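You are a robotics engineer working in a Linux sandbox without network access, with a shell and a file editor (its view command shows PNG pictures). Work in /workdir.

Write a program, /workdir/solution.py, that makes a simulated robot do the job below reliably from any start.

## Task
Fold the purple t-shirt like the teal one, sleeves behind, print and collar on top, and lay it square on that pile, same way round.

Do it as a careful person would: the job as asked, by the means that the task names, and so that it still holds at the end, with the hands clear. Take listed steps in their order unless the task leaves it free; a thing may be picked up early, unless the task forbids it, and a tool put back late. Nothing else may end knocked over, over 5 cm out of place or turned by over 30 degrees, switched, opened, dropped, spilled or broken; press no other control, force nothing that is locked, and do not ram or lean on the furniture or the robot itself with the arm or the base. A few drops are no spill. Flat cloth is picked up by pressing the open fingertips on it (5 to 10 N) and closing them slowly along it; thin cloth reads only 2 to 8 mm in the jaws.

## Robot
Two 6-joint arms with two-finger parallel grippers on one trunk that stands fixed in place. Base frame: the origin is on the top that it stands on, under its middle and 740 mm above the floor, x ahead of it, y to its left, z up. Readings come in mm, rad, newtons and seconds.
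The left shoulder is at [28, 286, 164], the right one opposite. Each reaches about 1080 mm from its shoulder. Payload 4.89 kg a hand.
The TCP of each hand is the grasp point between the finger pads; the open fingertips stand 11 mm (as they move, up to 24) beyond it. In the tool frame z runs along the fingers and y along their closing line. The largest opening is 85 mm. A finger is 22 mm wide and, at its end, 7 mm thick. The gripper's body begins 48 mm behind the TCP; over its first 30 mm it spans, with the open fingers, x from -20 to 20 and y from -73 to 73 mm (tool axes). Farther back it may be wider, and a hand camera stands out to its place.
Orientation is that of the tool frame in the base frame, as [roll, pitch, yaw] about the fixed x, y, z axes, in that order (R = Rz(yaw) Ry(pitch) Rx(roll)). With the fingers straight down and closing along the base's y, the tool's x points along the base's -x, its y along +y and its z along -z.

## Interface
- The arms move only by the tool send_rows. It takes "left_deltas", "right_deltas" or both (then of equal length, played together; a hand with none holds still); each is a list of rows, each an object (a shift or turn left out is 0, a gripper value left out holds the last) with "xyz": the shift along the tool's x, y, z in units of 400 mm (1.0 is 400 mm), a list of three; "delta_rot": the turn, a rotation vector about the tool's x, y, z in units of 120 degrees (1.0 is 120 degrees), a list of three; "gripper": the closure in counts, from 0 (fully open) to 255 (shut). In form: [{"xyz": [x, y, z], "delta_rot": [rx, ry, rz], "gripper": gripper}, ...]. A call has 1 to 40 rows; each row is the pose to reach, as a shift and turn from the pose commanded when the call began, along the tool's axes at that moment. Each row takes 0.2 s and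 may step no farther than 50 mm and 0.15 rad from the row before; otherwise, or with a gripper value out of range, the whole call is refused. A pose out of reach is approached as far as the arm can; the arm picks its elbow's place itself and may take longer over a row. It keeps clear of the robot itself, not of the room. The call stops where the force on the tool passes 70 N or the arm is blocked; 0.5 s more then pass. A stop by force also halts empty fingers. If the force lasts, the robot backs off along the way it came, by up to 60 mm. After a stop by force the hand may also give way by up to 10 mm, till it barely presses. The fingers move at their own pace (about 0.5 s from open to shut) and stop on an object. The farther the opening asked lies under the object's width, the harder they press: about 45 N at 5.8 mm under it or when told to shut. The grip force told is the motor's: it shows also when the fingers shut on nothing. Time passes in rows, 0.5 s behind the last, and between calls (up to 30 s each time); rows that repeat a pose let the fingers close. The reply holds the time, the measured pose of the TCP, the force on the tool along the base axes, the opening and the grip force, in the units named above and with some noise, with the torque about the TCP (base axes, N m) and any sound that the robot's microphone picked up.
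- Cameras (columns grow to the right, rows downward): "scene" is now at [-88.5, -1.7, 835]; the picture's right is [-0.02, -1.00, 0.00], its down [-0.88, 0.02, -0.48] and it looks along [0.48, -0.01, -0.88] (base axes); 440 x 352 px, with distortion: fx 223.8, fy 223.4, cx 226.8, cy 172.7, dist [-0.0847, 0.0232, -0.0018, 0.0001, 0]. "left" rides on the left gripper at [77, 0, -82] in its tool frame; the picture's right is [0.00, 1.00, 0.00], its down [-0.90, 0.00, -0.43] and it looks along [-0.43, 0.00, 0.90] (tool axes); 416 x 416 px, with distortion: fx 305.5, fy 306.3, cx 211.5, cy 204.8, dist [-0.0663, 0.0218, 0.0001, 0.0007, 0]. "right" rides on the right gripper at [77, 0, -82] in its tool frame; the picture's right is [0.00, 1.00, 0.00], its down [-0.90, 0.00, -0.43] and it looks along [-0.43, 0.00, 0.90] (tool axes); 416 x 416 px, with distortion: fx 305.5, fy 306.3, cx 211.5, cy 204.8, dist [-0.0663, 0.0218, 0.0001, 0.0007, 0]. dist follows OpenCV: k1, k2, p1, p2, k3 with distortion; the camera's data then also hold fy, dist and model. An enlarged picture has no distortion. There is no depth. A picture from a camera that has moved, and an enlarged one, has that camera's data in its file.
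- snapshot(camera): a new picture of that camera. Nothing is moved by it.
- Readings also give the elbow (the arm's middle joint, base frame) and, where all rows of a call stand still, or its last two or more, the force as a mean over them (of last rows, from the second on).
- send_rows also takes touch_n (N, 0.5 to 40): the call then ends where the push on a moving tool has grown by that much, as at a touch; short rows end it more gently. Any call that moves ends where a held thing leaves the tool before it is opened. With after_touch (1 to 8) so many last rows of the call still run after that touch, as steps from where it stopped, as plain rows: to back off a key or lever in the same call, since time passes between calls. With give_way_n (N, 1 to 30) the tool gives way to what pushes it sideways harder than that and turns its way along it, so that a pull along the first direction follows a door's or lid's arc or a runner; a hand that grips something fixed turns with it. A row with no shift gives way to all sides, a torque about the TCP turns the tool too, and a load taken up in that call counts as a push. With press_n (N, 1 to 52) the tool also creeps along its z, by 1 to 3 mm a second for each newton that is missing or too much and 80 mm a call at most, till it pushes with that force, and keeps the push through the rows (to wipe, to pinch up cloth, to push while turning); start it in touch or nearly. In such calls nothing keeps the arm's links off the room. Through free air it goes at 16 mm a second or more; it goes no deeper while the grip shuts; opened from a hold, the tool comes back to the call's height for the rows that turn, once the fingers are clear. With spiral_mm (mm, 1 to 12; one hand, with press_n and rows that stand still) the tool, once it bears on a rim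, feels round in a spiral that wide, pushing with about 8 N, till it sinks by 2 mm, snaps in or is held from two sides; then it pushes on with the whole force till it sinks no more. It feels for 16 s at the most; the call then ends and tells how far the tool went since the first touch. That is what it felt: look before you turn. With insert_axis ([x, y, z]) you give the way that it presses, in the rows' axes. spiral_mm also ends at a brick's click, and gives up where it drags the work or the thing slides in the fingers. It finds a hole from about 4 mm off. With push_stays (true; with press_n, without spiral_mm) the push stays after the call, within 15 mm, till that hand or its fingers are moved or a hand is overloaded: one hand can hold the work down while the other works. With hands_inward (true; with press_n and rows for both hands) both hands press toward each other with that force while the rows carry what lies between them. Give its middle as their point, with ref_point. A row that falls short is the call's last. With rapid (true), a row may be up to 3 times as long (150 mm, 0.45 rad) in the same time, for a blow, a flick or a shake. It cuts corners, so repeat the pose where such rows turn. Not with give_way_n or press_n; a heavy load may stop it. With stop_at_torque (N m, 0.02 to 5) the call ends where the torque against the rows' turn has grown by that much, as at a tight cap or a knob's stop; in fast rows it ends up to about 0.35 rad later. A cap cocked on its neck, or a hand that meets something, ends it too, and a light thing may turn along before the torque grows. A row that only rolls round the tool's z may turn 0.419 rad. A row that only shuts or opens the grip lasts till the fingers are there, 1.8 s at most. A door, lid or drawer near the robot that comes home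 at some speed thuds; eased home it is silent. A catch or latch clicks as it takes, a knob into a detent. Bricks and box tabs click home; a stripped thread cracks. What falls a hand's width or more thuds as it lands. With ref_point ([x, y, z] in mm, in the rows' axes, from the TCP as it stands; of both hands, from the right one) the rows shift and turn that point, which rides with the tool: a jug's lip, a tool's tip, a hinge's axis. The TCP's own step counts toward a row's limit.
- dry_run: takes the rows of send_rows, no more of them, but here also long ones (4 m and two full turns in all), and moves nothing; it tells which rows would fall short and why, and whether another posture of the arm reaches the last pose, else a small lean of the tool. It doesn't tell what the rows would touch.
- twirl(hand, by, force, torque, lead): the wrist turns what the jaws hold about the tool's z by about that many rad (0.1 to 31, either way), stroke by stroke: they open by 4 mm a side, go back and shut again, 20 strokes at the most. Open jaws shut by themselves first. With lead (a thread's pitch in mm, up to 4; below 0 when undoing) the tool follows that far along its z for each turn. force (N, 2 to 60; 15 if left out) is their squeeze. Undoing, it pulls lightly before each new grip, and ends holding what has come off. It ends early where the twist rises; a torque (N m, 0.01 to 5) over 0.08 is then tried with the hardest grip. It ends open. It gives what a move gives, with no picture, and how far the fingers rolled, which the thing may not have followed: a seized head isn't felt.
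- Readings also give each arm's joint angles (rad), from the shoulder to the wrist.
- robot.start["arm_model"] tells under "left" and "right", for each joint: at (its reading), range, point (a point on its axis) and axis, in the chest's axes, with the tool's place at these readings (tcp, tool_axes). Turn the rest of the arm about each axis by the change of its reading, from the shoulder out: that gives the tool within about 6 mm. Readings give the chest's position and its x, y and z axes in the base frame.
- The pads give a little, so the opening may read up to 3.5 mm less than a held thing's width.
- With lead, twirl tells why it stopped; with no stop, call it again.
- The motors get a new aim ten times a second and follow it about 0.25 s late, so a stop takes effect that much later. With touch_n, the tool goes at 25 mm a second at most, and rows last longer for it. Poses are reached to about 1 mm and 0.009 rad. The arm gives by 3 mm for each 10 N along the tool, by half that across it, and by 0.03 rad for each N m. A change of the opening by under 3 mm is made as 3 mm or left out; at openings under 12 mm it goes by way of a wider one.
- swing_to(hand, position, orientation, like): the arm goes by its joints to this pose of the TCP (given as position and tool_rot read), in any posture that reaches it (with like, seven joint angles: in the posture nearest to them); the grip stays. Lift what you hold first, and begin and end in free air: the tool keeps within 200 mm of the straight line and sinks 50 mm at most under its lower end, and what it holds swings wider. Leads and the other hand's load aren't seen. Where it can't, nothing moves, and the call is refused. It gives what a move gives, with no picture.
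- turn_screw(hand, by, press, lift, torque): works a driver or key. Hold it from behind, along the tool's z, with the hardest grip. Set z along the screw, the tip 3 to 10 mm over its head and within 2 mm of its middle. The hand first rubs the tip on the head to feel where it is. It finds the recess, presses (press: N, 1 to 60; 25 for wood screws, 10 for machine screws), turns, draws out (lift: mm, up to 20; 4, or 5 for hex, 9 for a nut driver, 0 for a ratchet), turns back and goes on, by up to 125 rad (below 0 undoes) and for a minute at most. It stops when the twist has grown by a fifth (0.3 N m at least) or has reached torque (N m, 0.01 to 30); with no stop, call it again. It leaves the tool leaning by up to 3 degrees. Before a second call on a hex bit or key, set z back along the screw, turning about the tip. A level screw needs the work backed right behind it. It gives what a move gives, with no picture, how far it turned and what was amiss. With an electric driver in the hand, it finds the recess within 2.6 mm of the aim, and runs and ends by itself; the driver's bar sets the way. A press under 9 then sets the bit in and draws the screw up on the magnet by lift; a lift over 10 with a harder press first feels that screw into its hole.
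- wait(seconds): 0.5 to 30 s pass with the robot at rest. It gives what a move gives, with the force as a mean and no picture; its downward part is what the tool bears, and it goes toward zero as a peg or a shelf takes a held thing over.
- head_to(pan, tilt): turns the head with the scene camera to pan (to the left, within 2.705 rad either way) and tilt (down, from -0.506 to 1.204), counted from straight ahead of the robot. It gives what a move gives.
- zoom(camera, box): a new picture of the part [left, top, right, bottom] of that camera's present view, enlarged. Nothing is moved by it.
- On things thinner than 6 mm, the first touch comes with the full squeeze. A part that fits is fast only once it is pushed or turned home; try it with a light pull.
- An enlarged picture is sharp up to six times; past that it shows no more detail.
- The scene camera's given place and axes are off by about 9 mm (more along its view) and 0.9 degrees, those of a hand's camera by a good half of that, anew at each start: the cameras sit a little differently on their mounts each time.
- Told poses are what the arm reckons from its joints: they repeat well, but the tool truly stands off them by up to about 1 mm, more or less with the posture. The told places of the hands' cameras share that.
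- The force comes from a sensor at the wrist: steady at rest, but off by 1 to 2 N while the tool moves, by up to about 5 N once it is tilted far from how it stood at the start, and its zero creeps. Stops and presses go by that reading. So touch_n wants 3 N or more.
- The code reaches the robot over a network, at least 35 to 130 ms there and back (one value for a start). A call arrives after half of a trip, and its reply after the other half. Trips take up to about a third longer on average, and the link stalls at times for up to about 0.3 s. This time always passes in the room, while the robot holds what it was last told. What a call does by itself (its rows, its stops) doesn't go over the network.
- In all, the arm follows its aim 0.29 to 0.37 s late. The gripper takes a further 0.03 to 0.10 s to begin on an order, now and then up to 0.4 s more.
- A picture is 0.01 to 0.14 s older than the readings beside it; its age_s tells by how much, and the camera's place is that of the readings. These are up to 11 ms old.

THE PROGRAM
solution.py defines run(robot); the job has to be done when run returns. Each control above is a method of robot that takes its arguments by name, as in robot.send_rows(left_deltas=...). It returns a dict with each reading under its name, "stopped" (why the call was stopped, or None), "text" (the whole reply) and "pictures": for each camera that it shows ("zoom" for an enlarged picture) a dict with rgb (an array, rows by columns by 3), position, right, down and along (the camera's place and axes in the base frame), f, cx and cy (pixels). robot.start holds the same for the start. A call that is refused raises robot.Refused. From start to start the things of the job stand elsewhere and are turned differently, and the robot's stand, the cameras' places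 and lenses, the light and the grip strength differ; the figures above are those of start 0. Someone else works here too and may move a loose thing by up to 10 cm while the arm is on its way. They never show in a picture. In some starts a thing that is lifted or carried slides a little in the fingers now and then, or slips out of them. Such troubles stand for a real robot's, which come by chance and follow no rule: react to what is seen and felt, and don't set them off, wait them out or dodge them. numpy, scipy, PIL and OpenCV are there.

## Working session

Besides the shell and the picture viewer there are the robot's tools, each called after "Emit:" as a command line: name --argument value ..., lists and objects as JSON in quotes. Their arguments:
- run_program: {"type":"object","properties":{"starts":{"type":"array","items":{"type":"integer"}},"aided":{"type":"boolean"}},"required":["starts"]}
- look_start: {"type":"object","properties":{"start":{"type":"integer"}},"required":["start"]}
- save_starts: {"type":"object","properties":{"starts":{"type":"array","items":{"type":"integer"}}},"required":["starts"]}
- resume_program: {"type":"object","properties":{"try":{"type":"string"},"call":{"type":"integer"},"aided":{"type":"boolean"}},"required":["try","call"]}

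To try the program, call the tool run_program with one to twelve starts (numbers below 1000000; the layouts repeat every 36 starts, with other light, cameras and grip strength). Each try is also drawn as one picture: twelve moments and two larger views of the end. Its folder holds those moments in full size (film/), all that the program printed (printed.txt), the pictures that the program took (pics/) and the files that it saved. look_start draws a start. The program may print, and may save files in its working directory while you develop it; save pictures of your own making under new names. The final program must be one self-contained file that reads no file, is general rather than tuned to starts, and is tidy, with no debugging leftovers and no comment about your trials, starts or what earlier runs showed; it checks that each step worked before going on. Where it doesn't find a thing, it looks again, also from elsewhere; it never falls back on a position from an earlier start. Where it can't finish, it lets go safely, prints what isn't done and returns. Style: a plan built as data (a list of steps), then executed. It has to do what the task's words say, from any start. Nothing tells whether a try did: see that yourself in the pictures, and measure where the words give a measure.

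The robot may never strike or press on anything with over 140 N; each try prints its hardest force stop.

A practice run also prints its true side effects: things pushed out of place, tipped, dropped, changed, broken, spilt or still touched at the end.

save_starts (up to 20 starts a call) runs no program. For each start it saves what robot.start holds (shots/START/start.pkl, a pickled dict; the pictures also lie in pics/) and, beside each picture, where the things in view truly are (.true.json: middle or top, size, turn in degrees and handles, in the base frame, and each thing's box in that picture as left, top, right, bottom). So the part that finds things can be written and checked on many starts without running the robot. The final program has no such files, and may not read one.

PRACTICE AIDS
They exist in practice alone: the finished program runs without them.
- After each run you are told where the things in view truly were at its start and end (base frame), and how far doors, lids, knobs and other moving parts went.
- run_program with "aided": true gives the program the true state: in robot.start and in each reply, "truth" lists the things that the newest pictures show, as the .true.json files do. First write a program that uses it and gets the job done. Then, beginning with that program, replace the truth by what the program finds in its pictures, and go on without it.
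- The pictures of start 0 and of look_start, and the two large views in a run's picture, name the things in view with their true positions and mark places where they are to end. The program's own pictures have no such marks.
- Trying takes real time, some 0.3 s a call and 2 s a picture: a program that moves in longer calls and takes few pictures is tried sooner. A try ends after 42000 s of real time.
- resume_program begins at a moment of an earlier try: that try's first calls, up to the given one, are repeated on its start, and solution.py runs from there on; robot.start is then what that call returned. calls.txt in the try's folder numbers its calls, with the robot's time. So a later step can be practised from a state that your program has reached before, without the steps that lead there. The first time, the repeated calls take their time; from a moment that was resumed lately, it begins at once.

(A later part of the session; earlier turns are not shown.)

```bash
cd /workdir; cat src/p/0_base.py src/p/1_find.py
```

```text
"""Fold the purple t-shirt like the teal one and lay it on that pile.

The shirt is spread in the air by its two sleeves, laid out, turned onto its face by the hem,
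folded (both sides, then the hem) and turned over onto the pile. Lengths are in mm and angles
in rad, in the base frame.
"""
import itertools
from collections import namedtuple
from contextlib import suppress

import cv2
import numpy as np
from scipy import ndimage
from scipy.optimize import least_squares
from scipy.spatial.transform import Rotation

HANDS = ("left", "right")
SIDE = {"left": 1, "right": -1}
OTHER = {"left": "right", "right": "left"}
UP = np.array([0.0, 0.0, 1.0])
QUARTER = np.pi / 2

# The robot.
ARM_BASE = {hand: np.array([60.0, 420.0 * SIDE[hand], 0.0]) for hand in HANDS}
POST_RADIUS = 55        # the camera post stands at the origin
SHOULDER_HEIGHT = 164
UPPER_ARM = 425
FOREARM = 392
WRIST_ASIDE = 134       # from the arm's plane to the wrist
WRIST_LINK = 100        # from the forearm's end to the wrist, in that plane
WRIST_BACK = 242        # from the TCP back to the wrist
WRIST_ROOM = 240        # the arm cannot bring its wrist nearer to its base than this
ELBOW_ROOM = 545        # an elbow stays within this y, for there may be a wall beside the table
FINGERTIPS = 24         # beyond the TCP
HAND_CAMERA = (77, 0, -82)
FULL_OPENING = 85
HEAD_TILT = 0.97

# The garments.
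BODY_WIDTH = 312
BODY_LENGTH = 436
CUFF_LENGTH = 96
CUFF_TO_HEM = 335       # along the body
PACKET_WIDTH = 188      # the folded shirt
PACKET_LENGTH = 230
PRINT_LOW = 6           # from the middle of its print to its own middle
CLOTH_TOP = 5           # height of a shirt lying flat
PILE_WIDTH = 178        # as the scene camera sees its top
PILE_LENGTH = 219
PILE_TOP = 42
PACKET_TOP = 75         # when it lies on the pile


class Trouble(Exception):
    """A step did not work."""


class OutOfReach(Trouble):
    """The arms cannot do it that way; nothing was moved."""


# ---------------------------------------------------------------- geometry

def vec(x, y, z=0.0):
    return np.array([x, y, z], float)


def at(point, z):
    """The point, moved to height z."""
    return vec(point[0], point[1], z)


def toward(angle):
    return vec(np.cos(angle), np.sin(angle))


def bearing(vector):
    return float(np.arctan2(vector[1], vector[0]))


def length(vector):
    return float(np.linalg.norm(vector))


def unit(vector):
    return vector / length(vector)


def wrap(angle):
    return (angle + np.pi) % (2 * np.pi) - np.pi


def aim(heading, dip=QUARTER):
    """The tool pointing along heading and dip below level, its camera on the underside.

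    The fingers close level and across the heading; a dip of a quarter turn is straight down.
    """
    fingers_down = Rotation.from_matrix(np.diag([-1.0, 1.0, -1.0]))
    return Rotation.from_euler("yz", [dip - QUARTER, heading]) * fingers_down


def wrist_offset(hand, position, rotation):
    """From the arm's base to its wrist, seen from above."""
    return at(position - WRIST_BACK * rotation.apply(UP) - ARM_BASE[hand], 0)


def arm_way(hand, position, rotation):
    """The level way along the upright plane that the arm bends in."""
    offset = wrist_offset(hand, position, rotation)
    return toward(bearing(offset) + SIDE[hand] * np.arcsin(min(WRIST_ASIDE / length(offset), 1)))


def wrist_roll(hand, position, rotation):
    """The angle of the arm's last joint, which cannot pass half a turn."""
    link = np.cross(rotation.apply(UP), np.cross(UP, arm_way(hand, position, rotation)))
    return bearing(-rotation.inv().apply(link))


def elbow(hand, position, rotation):
    """Where the elbow stands, seen from above."""
    fingers, offset = rotation.apply(UP), wrist_offset(hand, position, rotation)
    ahead = arm_way(hand, position, rotation)
    pitch = np.arctan2(fingers @ ahead, -fingers[2])
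    out = offset @ ahead - WRIST_LINK * np.cos(pitch)
    up = position[2] - WRIST_BACK * fingers[2] - WRIST_LINK * np.sin(pitch) - SHOULDER_HEIGHT
    reach = np.hypot(out, up)
    bend = np.arccos(np.clip((UPPER_ARM ** 2 + reach ** 2 - FOREARM ** 2) / (2 * UPPER_ARM * reach), -1, 1))
    return ARM_BASE[hand] + UPPER_ARM * np.cos(np.arctan2(up, out) + bend) * ahead


def leaned(hand, position, rotation):
    """The rotation, leaned as far as the wrist and the elbow need."""
    for _ in range(60):
        way = wrist_offset(hand, position, rotation)
        if length(way) >= WRIST_ROOM:
            if abs(elbow(hand, position, rotation)[1]) <= ELBOW_ROOM:
                break
            way = unit(way) + vec(1.5, 0)
        rotation = Rotation.from_rotvec(0.015 * unit(np.cross(UP, way))) * rotation
    return rotation


class Frame:
    """Axes on the table: u runs across the shirt (to its left), v along it."""

    def __init__(self, origin, angle):
        self.origin, self.angle = at(origin, 0), angle
        self.v, self.u = toward(angle), toward(angle + QUARTER)

    def point(self, u, v, z=0.0):
        return self.origin + u * self.u + v * self.v + z * UP

    def local(self, points):
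        """The u and the v of the points."""
        offset = np.asarray(points) - self.origin
        return offset @ self.u, offset @ self.v


# ---------------------------------------------------------------- pictures

class View:
    """A picture with its camera, the mount's error (a turn and a shift) taken out."""

    def __init__(self, picture, error=np.zeros(6)):
        self.picture = picture
        self.origin = np.array(picture["position"]) + error[3:]
        axes = [picture["right"], picture["down"], picture["along"]]
        self.axes = Rotation.from_rotvec(error[:3]).apply(axes)

    def pixel(self, points):
        local = (np.asarray(points) - self.origin) @ self.axes.T
        flat = local[..., :2] / np.maximum(local[..., 2:], 1)
        picture = self.picture
        if "dist" in picture:
            r2 = np.minimum((flat ** 2).sum(-1, keepdims=True), 2)
            flat = flat * (1 + picture["dist"][0] * r2 + picture["dist"][1] * r2 ** 2)
        focal = picture["f"], picture.get("fy", picture["f"])
        return flat * focal + (picture["cx"], picture["cy"])

    def scale(self, point):
        """Pixels to the millimetre at that point."""
        return self.picture["f"] / ((point - self.origin) @ self.axes[2])

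    def sample(self, image, points):
        """The image's values where a grid of points appears in it; zero outside."""
        pixels = self.pixel(points).astype(np.float32)
        return cv2.remap(image.astype(np.float32), pixels[..., 0], pixels[..., 1], cv2.INTER_LINEAR)

    def tints(self):
        """Red and blue against green, which shadows hardly change, and the brightness (logs)."""
        logs = np.log(cv2.GaussianBlur(self.picture["rgb"].astype(np.float32), (0, 0), 0.8) + 6)
        return logs[..., 0] - logs[..., 1], logs[..., 2] - logs[..., 1], logs[..., 1]

    def colour(self, name):
        """Where the picture shows this colour. Wood, floor and greys have no magenta in them."""
        red, blue, _ = self.tints()
        magenta = 1.15 * red + blue
        if name == "purple":
            return (magenta > 0.3) & (blue > -0.06)
        if name == "teal":
            return (magenta < -0.29) & (blue > -0.16)
        return (magenta < -0.16) & (blue < -0.33)


def largest(mask):
    """The mask's largest piece, with its holes filled."""
    labels, count = ndimage.label(mask)
    if count == 0:
        return mask
    return ndimage.binary_fill_holes(labels == 1 + np.argmax(np.bincount(labels.ravel())[1:]))


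def disc(radius):
    size = 2 * int(round(radius)) + 1
    return cv2.getStructuringElement(cv2.MORPH_ELLIPSE, (size, size))


def morph(mask, operation, radius):
    return cv2.morphologyEx(mask.astype(np.uint8), operation, disc(radius)) > 0


def box_corners(low, high):
    return np.array([vec(x, y, z) for x in (low[0], high[0]) for y in (low[1], high[1])
                     for z in (low[2], high[2])])


def find_fingertips(picture, position, rotation):
    """The pixel at which the TCP of a shut gripper really appears, and how well it matched."""
    view = View(picture)
    red, blue, _ = view.tints()

    def outline(*parts):
        mask = np.zeros(red.shape, np.uint8)
        for low, high in parts:
            corners = view.pixel(position + rotation.apply(box_corners(low, high)))
            cv2.fillConvexPoly(mask, cv2.convexHull(corners.round().astype(np.int32)), 1)
        return mask > 0

    body = outline(((-6, -10, -70), (6, 10, -45)))
    grey = np.hypot(red - np.median(red[body]), blue - np.median(blue[body])) < 0.14
    fingers = outline(((-11, -7, -14), (11, 7, 24)), ((-11, -13, -30), (11, 13, 6)))
    around = outline(((-17, -21, -4), (17, 21, 34))) & ~fingers
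    weights = fingers / fingers.sum() - around / around.sum()
    rows, columns = ndimage.find_objects((fingers | around).astype(int))[0]
    scores = cv2.matchTemplate(grey.astype(np.float32), weights[rows, columns].astype(np.float32),
                               cv2.TM_CCORR)
    _, match, _, corner = cv2.minMaxLoc(scores)
    return view.pixel(position) + corner - (columns.start, rows.start), match


def mount_error(sightings):
    """The scene camera's error, from (picture, point, pixel) sightings of known points."""
    spread = np.array([0.012] * 3 + [7.0] * 3)

    def misfit(scaled):
        misses = [(View(picture, scaled * spread).pixel(point) - pixel) * 600 / picture["f"]
                  for picture, point, pixel in sightings]
        return np.concatenate(misses + [scaled])

    return least_squares(misfit, np.zeros(6), loss="soft_l1", f_scale=2).x * spread


# ---------------------------------------------------------------- things on the table

Pile = namedtuple("Pile", "frame width length")  # the frame's v points to the collar


def grid(xs, ys, z=0.0):
    return np.stack(np.broadcast_arrays(xs[:, None], ys[None, :], float(z)), -1)


class Outline:
    """The largest piece of a level plane that a mask in a picture covers."""

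    CELL = 1.5
    GRID = grid(np.arange(-150, 780, CELL), np.arange(-560, 620, CELL))

    def __init__(self, view, mask, height, name):
        self.view, self.height = view, height
        self.mask = largest(morph(self.lift(mask), cv2.MORPH_OPEN, 1))
        self.cells = self.GRID[self.mask]
        self.area = len(self.cells) * self.CELL ** 2
        if self.area < 8000:
            raise Trouble(f"the {name} is not in sight")
        rims, _ = cv2.findContours(self.mask.astype(np.uint8), cv2.RETR_EXTERNAL, cv2.CHAIN_APPROX_NONE)
        rim = max(rims, key=len)[:, 0]
        self.rim = self.GRID[rim[:, 1], rim[:, 0]]
        self.middle = self.cells.mean(0)

    def lift(self, image, height=None):
        """A mask of the picture, carried over to the plane or to another height."""
        return self.view.sample(image, self.GRID + (height or self.height) * UP) > 0.5

    def covers(self, points):
        index = ((np.asarray(points) - self.GRID[0, 0]) / self.CELL).round().astype(int)
        rows, columns = self.mask.shape
        return self.mask[index[..., 0].clip(0, rows - 1), index[..., 1].clip(0, columns - 1)]

    def innermost(self):
        """The place that is farthest from the rim."""
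        return self.cells[ndimage.distance_transform_edt(self.mask)[self.mask].argmax()]

    def box(self, angle):
        """The tightest box around it, as (frame, width, length), with v within 45 degrees of angle."""
        (x, y), _, turn = cv2.minAreaRect(self.rim[:, :2].astype(np.float32))
        frame = Frame(vec(x, y), angle + wrap(4 * (np.radians(turn) - angle)) / 4)
        u, v = frame.local(self.rim)
        return frame, np.ptp(u), np.ptp(v)


def pale_mask(view, place):
    """Pale patches amid the purple shirt, which is at about that place."""
    scale = view.scale(place)
    cloth = largest(morph(view.colour("purple"), cv2.MORPH_OPEN, 1)) & view.colour("purple")
    red, _, brightness = view.tints()
    weight = cv2.GaussianBlur(cloth.astype(np.float32), (0, 0), 15 * scale)
    around = cv2.GaussianBlur(cloth * brightness, (0, 0), 15 * scale) / np.maximum(weight, 1e-3)
    return morph(cloth, cv2.MORPH_CLOSE, 20 * scale) & ~cloth & (brightness > around + 0.5) & (red < 0.3)


def print_mask(view, place):
    """The print on the purple shirt: the largest cluster of pale patches."""
    pale, scale = pale_mask(view, place), view.scale(place)
    design = pale & largest(morph(pale, cv2.MORPH_DILATE, 5 * scale))
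    return design & (design.sum() > 250 * scale ** 2)


def shows_print(outline):
    inside = outline.lift(pale_mask(outline.view, outline.middle)) & morph(outline.mask, cv2.MORPH_ERODE, 8)
    return inside.sum() * outline.CELL ** 2 > 600


def find_table_edge(view):
    """The x of the table's far edge: the sharpest change of colour that runs right across."""
    xs = np.arange(250.0, 760.0, 2.0)
    points = grid(xs, np.arange(-280.0, 281.0, 4.0))
    clothes = view.colour("purple") | view.colour("teal") | view.colour("yellow")
    hidden = morph(view.sample(clothes, points) > 0.5, cv2.MORPH_DILATE, 6)
    colours = np.stack([view.sample(tint, points) for tint in view.tints()], -1) * (4, 4, 1)
    change = ndimage.gaussian_filter(colours, (2, 2, 0), order=(1, 0, 0)) * ~hidden[..., None]
    strength = np.linalg.norm(np.median(change, axis=1), axis=1)
    if strength.max() < 0.012:
        raise Trouble("the table's far edge is not in sight")
    return xs[strength.argmax()]


def find_pile(view):
    """The teal shirt. The yellow bud of its print points to the collar."""
    teal = Outline(view, view.colour("teal"), PILE_TOP - 8, "teal shirt")
    design = morph(teal.mask, cv2.MORPH_ERODE, 10) & ~teal.lift(view.colour("teal"))
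    if design.sum() < 300:
        raise Trouble("the teal shirt's print is not in sight")
    points = teal.GRID[design]
    blue = view.sample(view.tints()[1], teal.GRID + teal.height * UP)[design]
    bud = points[blue <= np.percentile(blue, 5)]
    return Pile(*teal.box(bearing(np.median(bud, axis=0) - points.mean(0))))


Corner = namedtuple("Corner", "point edge inward score")
Edge = namedtuple("Edge", "first_way way first_wobble wobble")


def follow_edge(offsets):
    """How the rim runs on from a point, over its first 22 mm and over 60."""
    distances = np.linalg.norm(offsets, axis=1)
    stretches = [offsets[:np.argmax(distances > reach) + 1] for reach in (22, 60)]
    ways = [unit(stretch[-1]) for stretch in stretches]
    wobbles = [np.abs(np.cross(stretch, way)[:, 2]).max() for stretch, way in zip(stretches, ways)]
    return Edge(*ways, *wobbles)


def find_corners(outline):
    """The outline's square corners, the cleanest first. Cuffs and hems have such corners.

    Each comes with the way along its straighter edge and the way from that edge into the cloth.
    """
    rim = outline.rim[::2]
    fits = []
    for index, point in enumerate(rim):
        onward = np.roll(rim, -index, axis=0) - point
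        edges = follow_edge(onward), follow_edge(np.roll(onward[::-1], 1, axis=0))
        long, short = sorted(edges, key=lambda edge: edge.wobble)
        angle = np.arccos(np.clip(long.first_way @ short.first_way, -1, 1))
        if angle < 2.3 and outline.covers(point + 8 * unit(long.first_way + short.first_way)):
            inward = np.cross(UP, long.way)
            fits.append(Corner(point, long.way, inward * np.sign(inward @ short.first_way),
                               long.wobble + short.first_wobble + 8 * abs(angle - QUARTER)))
    corners = []
    for fit in sorted(fits, key=lambda corner: corner.score):
        if all(length(fit.point - corner.point) > 35 for corner in corners):
            corners.append(fit)
    return corners


def begins_cuff(corner, corners):
    """Whether the corner's edge leads to another corner at the length of a cuff."""
    ways = [other.point - corner.point for other in corners]
    return any(abs(length(way) - CUFF_LENGTH) < 20 and unit(way) @ corner.edge > 0.93 for way in ways)


def rank_corners(sightings):
    """The first sighting's corners, the cleanest in all of them first. A raised one seems to shift."""
    ranked = []
    for corner in sightings[0]:
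        same = [other for other in itertools.chain(*sightings) if length(other.point - corner.point) < 17]
        score = sum(min(other.score - 14, 0) for other in same)
        ranked.append(min(same, key=lambda other: other.score)._replace(point=corner.point, score=score))
    return sorted(ranked, key=lambda corner: corner.score)
```

```bash
cd /workdir; cat src/p/2_shape.py src/p/3_rig.py
```

```text
Body = namedtuple("Body", "frame corners edges")


def rim_span(outline, frame, stations):
    """The lowest and highest u of the outline at each of these v."""
    u, v = frame.local(outline.rim)
    near = np.abs(v - np.asarray(stations)[:, None]) < 4
    if not near.any(axis=1).all():
        raise Trouble("the shirt does not lie spread out")
    return np.where(near, u, np.inf).min(axis=1), np.where(near, u, -np.inf).max(axis=1)


def hem_corners(outline, angle, rearward=1.5):
    """A frame from the middle of the outline's rear end, and that end's corners at +u and at -u.

    A corner is far out and, rearward times as much, far back. An end that points away from the
    camera seems to lie farther out, by its raised edge.
    """
    frame = Frame(outline.middle, angle)
    inward = 6 * frame.v * (frame.v[0] < 0)
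    for _ in range(2):
        u, v = frame.local(outline.rim)
        corners = {side: outline.rim[np.argmax(side * u - rearward * v)] + inward for side in (1, -1)}
        if length(corners[1] - corners[-1]) < PACKET_WIDTH / 2:
            raise Trouble("the shirt has no straight end")
        frame = Frame((corners[1] + corners[-1]) / 2, bearing(corners[1] - corners[-1]) - QUARTER)
    return frame, corners


def find_hem(outline, angle):
    """As hem_corners, for an end that is as long, as straight and as square as the hem."""
    for rearward in (1.5, 4):
        frame, corners = hem_corners(outline, angle, rearward)
        width = length(corners[1] - corners[-1])
        across = Frame(frame.origin, frame.angle - QUARTER)
        stations = [v for v in np.arange(-120.0, 121.0, 20.0) if not behind_post(across.point(0, v))]
        bulge = np.abs(rim_span(outline, across, stations)[0]).max()
        flare = np.ptp(rim_span(outline, frame, [15.0])) - width
        if abs(width - BODY_WIDTH + 10) <= 36 and bulge <= 28 and flare <= 33:
            return frame, corners
    raise Trouble("the hem does not lie flat")


def behind_post(point):
    return point[0] < 2 * POST_RADIUS and abs(point[1]) < 35


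def find_body(outline, angle, reach, folded=()):
    """The lower body of a shirt that runs roughly along angle from its hem, for at least reach.

    The frame starts at the hem, on the middle line. The sides in folded are folded in.
    """
    frame, corners = hem_corners(outline, angle)
    stations = np.arange(40.0, reach, 10.0)
    edges = dict(zip((-1, 1), rim_span(outline, frame, stations)))
    middles = np.mean([edges[side] - side * (PACKET_WIDTH if side in folded else BODY_WIDTH) / 2
                       for side in edges], axis=0)
    slope, offset = np.polyfit(stations, middles, 1)
    frame = Frame(frame.point(offset, 0), frame.angle + np.arctan(slope))
    return Body(frame, corners, dict(zip((-1, 1), rim_span(outline, frame, stations))))


def find_cuff(outline, frame, side, table_edge):
    """The u and v of a place on the table just inside the cuff on that side, however the sleeve lies.

    For a sleeve that hangs over the table's edge, it is a place by the armpit.
    """
    u, v = frame.local(outline.cells)
    on_table = outline.cells[:, 0] < table_edge
    out = np.where((v > 225) & (v < 390) & on_table, side * u, 0)
    sleeve = out > max(BODY_WIDTH / 2 + 4, out.max() - 45)
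    if sleeve.sum() < 60:
        if frame.point(side * 230, 295)[0] < table_edge:
            raise Trouble("a sleeve is hidden under the shirt")
        flank = on_table & (side * u > BODY_WIDTH / 2 - 30)
        return side * (BODY_WIDTH / 2 - 13), v[flank].max(initial=225) - 20
    middle = min(v[sleeve].mean() - 5, v[sleeve].max() - 14)
    return side * (out[np.abs(v - middle) < 8].max() - 12), middle


def find_packet(outline, angle):
    """A frame along the packet's middle line from its folded end, and the slope of that end in it."""
    frame = Frame(outline.middle, angle)
    u, v = frame.local(outline.rim)
    fold = (np.abs(u) < 65) & (v < 0)
    if fold.sum() < 20:
        raise Trouble("the shirt has no folded end")
    slope, offset = np.polyfit(u[fold], v[fold], 1)
    end = Frame(frame.point(0, offset), angle - np.arctan(slope))
    stations = np.arange(25.0, 180.0, 10.0)
    slope, offset = np.polyfit(stations, np.mean(rim_span(outline, end, stations), axis=0), 1)
    return Frame(end.point(offset, 0), end.angle + np.arctan(slope)), slope


def check_neat(outline, pile, leniency):
    """Checks that the outline is that of a square packet on the pile, with its print in the middle."""
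    u, v = pile.frame.local(outline.rim)
    edges = np.array([(u.max(), v.max()), (-u.min(), -v.min())])
    if np.abs(edges - (PACKET_WIDTH / 2, PACKET_LENGTH / 2)).max() > 27 + 4 * leniency:
        raise Trouble("the shirt does not lie square on the pile")
    frame, width, depth = outline.box(pile.frame.angle)
    if outline.area < (0.835 - 0.02 * leniency) * width * depth:
        raise Trouble("the shirt is not folded square")
    design = outline.lift(print_mask(outline.view, outline.middle), PACKET_TOP)
    if not (design.any() and shows_print(outline)):
        raise Trouble("the print does not show on top")
    if np.abs(frame.local(outline.GRID[design].mean(0) + PRINT_LOW * frame.v)).max() > 21 + 5 * leniency:
        raise Trouble("the print is not in the middle")


# ---------------------------------------------------------------- the hanging shirt

Sight = namedtuple("Sight", "origin lowest print_area")


def sight_hanging(view, centre, half_width, half_height):
    """The cloth's lowest corner and its print, as seen on an upright plane through centre."""
    across = unit(np.cross(UP, centre - view.origin))
    plane = (centre + np.arange(-half_height, half_height, 1.5)[:, None, None] * UP
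             + np.arange(-half_width, half_width, 1.5)[None, :, None] * across)
    cloth = largest(morph(view.sample(view.colour("purple"), plane) > 0.5, cv2.MORPH_OPEN, 2))
    if not cloth.any():
        raise Trouble("the hanging shirt is not in sight")
    points = plane[cloth]
    corner = points[(np.linalg.norm(points - points[0], axis=1) < 45) & (points[:, 2] < points[0, 2] + 25)]
    design = view.sample(print_mask(view, centre), plane) > 0.5
    return Sight(view.origin, at(corner.mean(0), points[0, 2]), design.sum() * 1.5 ** 2)


def facing_print(sights):
    """The sights that show the print, if it faces them and is not just glimpsed in a fold."""
    showing = [sight for sight in sights if sight.print_area > 700]
    return showing if len(showing) > 1 and max(sight.print_area for sight in sights) > 1600 else []


def triangulate(sights):
    """Where the lines of sight to the lowest corner meet."""
    rays = [unit(sight.lowest - sight.origin) for sight in sights]
    across = [1.004 * np.eye(3) - np.outer(ray, ray) for ray in rays]
    return np.linalg.solve(sum(across), sum(matrix @ sight.lowest for matrix, sight in zip(across, sights)))


# ---------------------------------------------------------------- the robot

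PARKED = {hand: (vec(560, 170 * SIDE[hand], 380), aim(-1.0 * SIDE[hand])) for hand in HANDS}
ASIDE = {hand: (vec(480, 495 * SIDE[hand], 300), aim(0)) for hand in HANDS}
HANDS_APART = 84
ROW_TURN = 0.145
EMPTY = 0.8  # the jaws read less than this with no cloth in them


class Rig:
    """Moves the hands through waypoints, each a dict of hand: (position, rotation or None)."""

    def __init__(self, robot):
        self.robot, self.reply = robot, robot.start
        self.pose = {hand: self.measured(hand) for hand in HANDS}
        self.holding = set()
        self.parking = dict(PARKED)
        self.head = None
        self.error = np.zeros(6)

    def measured(self, hand):
        return (np.array(self.reply[hand + "_position"], float),
                Rotation.from_euler("xyz", self.reply[hand + "_tool_rot"]))

    def position(self, hand):
        return self.pose[hand][0]

    def width(self, hand):
        return self.reply[hand + "_width"]

    def rows(self, waypoints, step, gap=HANDS_APART):
        """The waypoints cut into rows."""
        hands = [hand for hand in HANDS if any(hand in waypoint for waypoint in waypoints)]
        rows = [{hand: self.pose[hand] for hand in hands}]
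        for waypoint in waypoints:
            start, goal = rows[-1], dict(rows[-1])
            for hand, (position, rotation) in waypoint.items():
                wish = start[hand][1] if rotation is None else rotation
                goal[hand] = position, leaned(hand, position, wish)
            rows += stretch_rows(start, goal, step)
        gaps = [hand_gap({**self.pose, **row}) for row in rows]
        if min(gaps) < min(gap, gaps[0] - 5):
            raise OutOfReach("the hands would meet")
        return rows[1:]

    def deltas(self, rows, openings=()):
        """The rows as the robot takes them; openings are for the first rows, None for no change."""
        calls = {}
        for hand in rows[0]:
            position, rotation = self.pose[hand]
            to_tool = rotation.inv()
            deltas = [{"xyz": (to_tool.apply(row[hand][0] - position) / 400).tolist(),
                       "delta_rot": ((to_tool * row[hand][1]).as_rotvec() / np.radians(120)).tolist()}
                      for row in rows]
            for delta, opening in zip(deltas, openings):
                if opening is not None:
                    delta["gripper"] = int(round(255 * (1 - opening / FULL_OPENING)))
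            calls[hand + "_deltas"] = deltas
        return calls

    def miss(self, row):
        return max(length(self.position(hand) - position) for hand, (position, _) in row.items())

    def send(self, rows, openings=(), **options):
        """Plays the rows and checks that the hands still hold what they held."""
        self.reply = self.robot.send_rows(**self.deltas(rows, openings), **options)
        plain = not (options or self.reply["stopped"])
        for hand, wanted in rows[-1].items():
            reached = self.measured(hand)
            distance, angle = apart(reached, wanted)
            self.pose[hand] = wanted if plain and distance <= 3 and angle <= 0.03 else reached
        slipped = {hand for hand in self.holding if self.width(hand) < EMPTY}
        self.holding -= slipped
        if slipped:
            raise Trouble(f"the cloth slipped out of the {' and the '.join(slipped)} hand")

    def move(self, *waypoints, step=48, opening=None, rest=0):
        """Goes through the waypoints. Where the arms narrowly miss a row, they go on with the next."""
        rows = waypoints + waypoints[-1:] * rest
        for _ in range(7):
            rows = self.rows(rows, step)
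            self.send(rows[:40], [opening])
            misses = [self.miss(row) for row in rows[:40]]
            done = len(misses) if misses[-1] <= 12 else np.argmin(misses) + 1
            rows = rows[done:]
            if self.reply["stopped"] or misses[done - 1] > (28 if rows else 12):
                break
            if not rows:
                return
        raise Trouble(f"a move fell short ({self.reply['stopped'] or 'out of reach'})")

    def touch_down(self, waypoint):
        """Lowers the hands to the waypoint, or gently onto what they meet."""
        self.send(self.rows([waypoint], step=20), touch_n=8)
        if self.miss(waypoint) > 28:
            raise Trouble("something is in the fingers' way")

    def hindrances(self, *waypoints):
        """The hands that could not follow the waypoints, or "both" if they would be in each other's way."""
        try:
            rows = self.rows(waypoints, step=48, gap=HANDS_APART + 6)
        except OutOfReach:
            return {"both"}
        rows = [{hand: (with_margin(position), rotation) for hand, (position, rotation) in row.items()}
                for row in rows]
        calls = -(-len(rows) // 40)
        for k in range(calls):
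            lines = self.robot.dry_run(**self.deltas(rows[k::calls]))["text"].splitlines()
            faults = [line for line in lines if "short" in line]
            if faults:
                return {"both" if "other arm" in line else line.split()[0] for line in faults}
        return set()

    def shut(self, hands, openings, **options):
        """Shuts the fingers by way of these openings and checks that there is cloth in them."""
        self.send([{hand: self.pose[hand] for hand in hands}] * len(openings), openings, **options)
        self.holding |= {hand for hand in hands if self.width(hand) >= EMPTY}
        if not self.holding.issuperset(hands):
            raise Trouble("the fingers shut on nothing")

    def pinch(self, hands, opening):
        """Picks up flat cloth: presses the open fingertips on it and closes them slowly."""
        self.shut(hands, [None, None] + list(np.linspace(opening, 0, 5)[1:]), press_n=7)

    def release(self, shifts, opening):
        """Opens the fingers, shifts each hand off the cloth and lifts it clear."""
        self.holding -= set(shifts)
        waypoints = [{hand: (self.position(hand) + share * shift + rise * UP, None)
                      for hand, shift in shifts.items()} for share, rise in ((0, 0), (1, 0), (1, 70))]
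        self.send(self.rows(waypoints, step=45, gap=0), [opening])

    def park(self):
        """Takes both hands out of the scene camera's view of the table, one by one if need be."""
        for hands in (HANDS, HANDS[:1], HANDS[1:], HANDS[:1]):
            away = {hand: self.position(hand) for hand in hands
                    if length(self.position(hand) - self.parking[hand][0]) > 10}
            if away:
                with suppress(Trouble):
                    self.move({hand: (at(place, max(place[2], 160)), None) for hand, place in away.items()},
                              {hand: self.parking[hand] for hand in away})

    def zoom(self, points):
        """An enlarged picture of the scene camera that shows these points."""
        pixels = View(self.head).pixel(points)
        size = self.head["rgb"].shape[1::-1]
        box = np.concatenate([np.clip(pixels.min(0), 0, size), np.clip(pixels.max(0) + 1, 0, size)])
        return self.robot.zoom(camera="scene", box=[int(side) for side in box])["pictures"]["zoom"]

    def look(self, low, high):
        """The scene camera's view of the box between these corners."""
        return View(self.zoom(box_corners(low, high)), self.error)

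    def hand_view(self, hand):
        return View(self.robot.snapshot(camera=hand)["pictures"][hand])


def apart(pose, other):
    """The distance and the angle between two poses."""
    return length(pose[0] - other[0]), (pose[1].inv() * other[1]).magnitude()


def with_margin(position):
    """A position by the camera post, moved a little nearer to it."""
    outward = at(position, 0)
    return position - 6 * unit(outward) * (length(outward) < 3 * POST_RADIUS)


def hand_gap(poses):
    """How near the two hands' axes come, from the fingertips to the wrists."""
    along = np.linspace(FINGERTIPS, -WRIST_BACK, 8)[:, None]
    left, right = (poses[hand][0] + along * poses[hand][1].apply(UP) for hand in HANDS)
    return np.linalg.norm(left[:, None] - right, axis=-1).min()


def stretch_rows(start, goal, step):
    """Even rows from start to goal, none of them longer than step or turning too far."""
    count = 1
    while count <= 200:
        rows = [{hand: between(hand, start[hand], goal[hand], (k + 1) / count) for hand in goal}
                for k in range(count)]
        steps = [apart(a[hand], b[hand]) for a, b in zip([start] + rows, rows) for hand in goal]
        excess = np.divide(steps, (step, ROW_TURN)).max()
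        if excess <= 1:
            return rows
        count = max(count + 1, int(count * excess))
    raise OutOfReach("the way leads over an arm's base")


def between(hand, start, goal, share):
    """The pose at this share of the way from start to goal, the way round that the wrist can turn."""
    position = start[0] + share * (goal[0] - start[0])
    turn = (start[1].inv() * goal[1]).as_rotvec()
    roll = wrist_roll(hand, *goal) - wrist_roll(hand, *start)
    if abs(turn[2] + roll) > np.pi and length(turn) > 0.1:
        turn -= 2 * np.pi * unit(turn)
    return position, leaned(hand, position, start[1] * Rotation.from_rotvec(share * turn))
```

```bash
cd /workdir; cat src/p/4_moves.py src/p/6_plan.py
```

```text
# ---------------------------------------------------------------- ways of handling cloth

LEVEL = Rotation.identity()
Way = namedtuple("Way", "cost hand style rotation wrists")  # for one hand to pinch and follow a route


def tipped(way, tilt, turn=0.0):
    """A turn about the vertical, then a tilt that puts the wrist ahead of the fingers along way."""
    return Rotation.from_rotvec(tilt * unit(np.cross(UP, way))) * Rotation.from_euler("z", turn)


def tool_poses(hand, track, rotation):
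    """The TCP's poses for a track: two above the pinch, those along the track, and two clear of its end."""
    start, (end, last) = track[0][0], track[-1]
    off = end + 55 * at(last.apply(UP), 0) + 14 * UP
    poses = []
    for place, change in [(start + 90 * UP, LEVEL), (start + 42 * UP, LEVEL), *track,
                          (off, last), (off + 70 * UP, last)]:
        wish = change * rotation
        fingers = leaned(hand, place - FINGERTIPS * wish.apply(UP), wish).apply(UP)
        poses.append((place - FINGERTIPS * fingers + 11 * length(fingers[:2]) * UP, wish))
    return poses


def strain(hand, places, fingers):
    """For fingertips at these places, pointing along fingers: where the wrist has to be, how far the hand
    has to lean for that, and how near it comes to its own shoulder."""
    wrists = places - (FINGERTIPS + WRIST_BACK) * fingers
    x, y, _ = (wrists - ARM_BASE[hand]).T
    room = np.hypot(x, y)
    cramped = np.maximum(WRIST_ROOM - room, 0)
    wrists[:, :2] += np.column_stack([x, y]) * (cramped / room)[:, None]
    angles = np.arctan2(y, x) - SIDE[hand] * np.arccos(WRIST_ASIDE / (room + cramped))
    shoulders = ARM_BASE[hand][:2] + WRIST_ASIDE * np.column_stack([np.cos(angles), np.sin(angles)])
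    gaps = [np.linalg.norm((places - back * fingers)[:, :2] - shoulders, axis=1) for back in (0, 80)]
    return wrists, cramped / WRIST_BACK / np.abs(fingers[:, 2]), np.min(gaps)


def find_ways(hand, route, styles, closing, stiffness):
    """The least awkward ways for a hand to do its part, its fingers closing along closing."""
    ways = []
    for style, heading in itertools.product(styles, (closing + QUARTER, closing - QUARTER)):
        places, changes = zip(*route(hand, style))
        places, changes = np.array(places), Rotation.concatenate(changes)
        outward = toward(heading) @ unit(at(places[0] - ARM_BASE[hand], 0))
        for slant in (0, 0.13, -0.13, 0.26, -0.26, 0.39, -0.39, 0.52, -0.52):
            rotation = aim(heading, QUARTER + slant)
            wrists, leans, gap = strain(hand, places, changes.apply(rotation.apply(UP)))
            if leans[0] < 0.08 and leans.max() < 0.9 and gap > 66:
                cost = styles[style] + 4 * abs(slant) - 0.8 * outward + 20 * leans[0]
                cost += stiffness * (leans.max() + max(100 - gap, 0) / 150)
                ways.append(Way(cost, hand, style, rotation, wrists))
    return sorted(ways, key=lambda way: way.cost)[:160]


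def wrists_meet(ways):
    return any(np.linalg.norm(one.wrists - other.wrists, axis=1).min() < HANDS_APART + 7
               for one, other in itertools.combinations(ways, 2))


class Hold:
    """Cloth in the fingers, on its way along a route."""

    def __init__(self, rig, route, ways):
        self.rig, self.route, self.ways = rig, route, ways
        self.hands = [way.hand for way in ways]
        self.passed = 3

    def waypoints(self):
        tracks = [tool_poses(way.hand, self.route(way.hand, way.style), way.rotation) for way in self.ways]
        return [dict(zip(self.hands, poses)) for poses in zip(*tracks)]

    def advance(self, count=None, **options):
        """Goes on by so many places of the route, or to its end."""
        waypoints = self.waypoints()[self.passed:-2][:count]
        self.passed += len(waypoints)
        self.rig.move(*waypoints, **options)

    def slip_off(self, opening):
        """Opens a little and draws the fingers off, so that the cloth's edge falls flat."""
        end, off = self.waypoints()[-3:-1]
        self.rig.release({hand: off[hand][0] - end[hand][0] for hand in self.hands}, opening)


def pick_up(rig, route, styles, closing, opening, hands=HANDS, stiffness=0):
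    """Pinches the cloth in the least awkward way in which the hands can follow the route.

    route(hand, style) gives a track: the places of the fingertips from the pinch on, each with the
    hand's turn since the pinch. Each hand takes one of the styles, {style: cost}. The stiffer the
    cloth, the more it costs if a hand has to lean on the way.
    """
    choices = itertools.product(*(find_ways(hand, route, styles, closing, stiffness) for hand in hands))
    hopeless, trials = set(), 0
    for ways in sorted(choices, key=lambda ways: sum(way.cost for way in ways)):
        if trials > 250 or not hopeless.isdisjoint(map(id, ways)) or wrists_meet(ways):
            continue
        hold = Hold(rig, route, ways)
        waypoints = hold.waypoints()
        hindrances = rig.hindrances(*waypoints)
        if not hindrances:
            rig.move(*waypoints[:2], opening=opening)
            rig.touch_down(waypoints[2])
            rig.pinch(hands, opening)
            return hold
        hopeless |= {id(way) for way in ways if way.hand in hindrances}
        trials += 1
    raise OutOfReach("the hands cannot get at the cloth")


def fold_track(start, end, tilt):
    """Carries the cloth over in an arc that is a little flatter than it would allow."""
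    return [(start + (end - start) * (1 - np.cos(np.pi * share)) / 2
             + 0.35 * np.sin(np.pi * share) * length(end - start) * UP, tipped(end - start, tilt * share))
            for share in np.linspace(0, 1, 9)]


def trailing_curve(hanging, drag):
    """(distance still to go, height) for laying down hanging cloth so that it trails.

    Along a parabola the cloth settles with no slack; the drag on top of that pulls it smooth.
    """
    return [(hanging * share ** 2 + drag * share, hanging * share)
            for share in (1.06, 0.98, 0.88, 0.75, 0.6, 0.45, 0.3, 0.15, 0)]


def off_pile(pile, points):
    """How far the points lie outside the pile, seen from above."""
    u, v = pile.frame.local(points)
    u, v = np.abs(u) - pile.width / 2, np.abs(v) - pile.length / 2
    return np.hypot(np.maximum(u, 0), np.maximum(v, 0)) + np.minimum(np.maximum(u, v), 0)


def choose_site(edge, pile):
    """Where the shirt can lie flat, face down: a frame from the middle of its hem to its collar.

    On a shallow table the collar end hangs over the far edge.
    """
    half = [(0, 0), (75, 0), (152, 0), (152, 70), (152, 140), (152, 210), (152, 270), (190, 240),
            (215, 280), (232, 305), (190, 365), (132, 395), (52, 430)]
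    shape = np.array(half + [(-u, v) for u, v in half[1:]] + [(0, 100), (0, 200), (0, 300)], float)
    cuffs, pinched = shape[:, 1] == 280, np.isin(shape[:, 1], (0, 240, 280))
    natural = 0.0 if pile.frame.v[0] < 0 else np.pi
    origins = grid(np.arange(POST_RADIUS + 9.0, edge - 50, 8), np.arange(-240.0, 241, 8)).reshape(-1, 1, 3)
    best = None
    for angle in natural + np.radians(np.arange(-24, 25, 4)):
        points = origins + shape[:, :1] * toward(angle + QUARTER) + shape[:, 1:] * toward(angle)
        beyond, room = points[..., 0] - edge, off_pile(pile, points)
        crowding = [(beyond + 15, 1), (beyond[:, cuffs].max(1, keepdims=True) + 50, 30),
                    (55 - room, 3), (15 - room, 10), (40 - room[:, pinched], 15),
                    (np.abs(points[..., 1]) - 400, 2), (35 - points[..., 0], 10)]
        crowding += [(POST_RADIUS + gap - np.linalg.norm(points, axis=-1), weight)
                     for gap, weight in ((45, 12), (17, 40))]
        crowding += [(gap - np.linalg.norm(points - base, axis=-1), weight)
                     for base in ARM_BASE.values() for gap, weight in ((215, 4), (150, 25))]
        cost = sum(weight * np.maximum(depth, 0).sum(1) for depth, weight in crowding)
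        cost += 200 * abs(angle - natural) + 0.1 * np.linalg.norm(points.mean(1) - vec(390, 0), axis=-1)
        if best is None or cost.min() < best[0]:
            best = cost.min(), Frame(origins[cost.argmin(), 0], angle)
    return best[1]


# ---------------------------------------------------------------- the plan

# When a step fails, the plan goes on from the first of its back_to, next time from the second, and so on.
Step = namedtuple("Step", "name action back_to")

SETBACKS = 20
AFRESH = [Job.hang_up]
PLAN = [
    Step("calibrate the scene camera", Job.calibrate, [Job.calibrate]),
    Step("find the pile and room to fold", Job.survey, [Job.calibrate]),
    Step("hang the shirt from one hand", Job.hang_up, AFRESH),
    Step("take it by both sleeves", Job.take_sleeves, AFRESH),
    Step("lay it out", Job.lay_out, AFRESH),
    Step("see the hem lie flat", Job.check_hem, AFRESH),
    Step("lay it on its face", Job.lay_face_down, [Job.check_hem] * 2 + AFRESH),
    Step("see it lie face down", Job.check_face, AFRESH),
    Step("see it lie spread", Job.check_spread, [Job.check_hem] * 2 + AFRESH),
    Step("fold in the left side", Job.fold_left, [Job.check_spread, Job.check_hem] + AFRESH),
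    Step("see the left side folded", Job.check_left, AFRESH),
    Step("fold in the right side", Job.fold_right, [Job.check_left] * 2 + AFRESH),
    Step("see both sides folded", Job.check_strip, AFRESH),
    Step("fold up the hem", Job.fold_hem, [Job.check_strip] * 2 + AFRESH),
    Step("see the packet's size", Job.check_packet, AFRESH),
    Step("lay it on the pile", Job.stack, [Job.check_packet] * 2 + AFRESH),
    Step("see it lie square, print up", Job.check_pile, AFRESH),
]


def run(robot):
    job = Job(robot)
    actions = [step.action for step in PLAN]
    index, failures = 0, [0] * len(PLAN)
    while index < len(PLAN):
        step = PLAN[index]
        job.tries = min(failures[index], 3)
        try:
            step.action(job)
            index += 1
        except (Trouble, robot.Refused) as trouble:
            print(f"Could not {step.name}: {trouble}.")
            with suppress(Trouble, robot.Refused):
                job.let_go()
            if sum(failures) == SETBACKS:
                print("Not done: " + "; ".join(step.name for step in PLAN[index:]) + ".")
                return
            back_to = step.back_to[failures[index] % len(step.back_to)]
            failures[index] += 1
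            index = actions.index(back_to)
    print("The purple t-shirt lies folded on the pile.")
```

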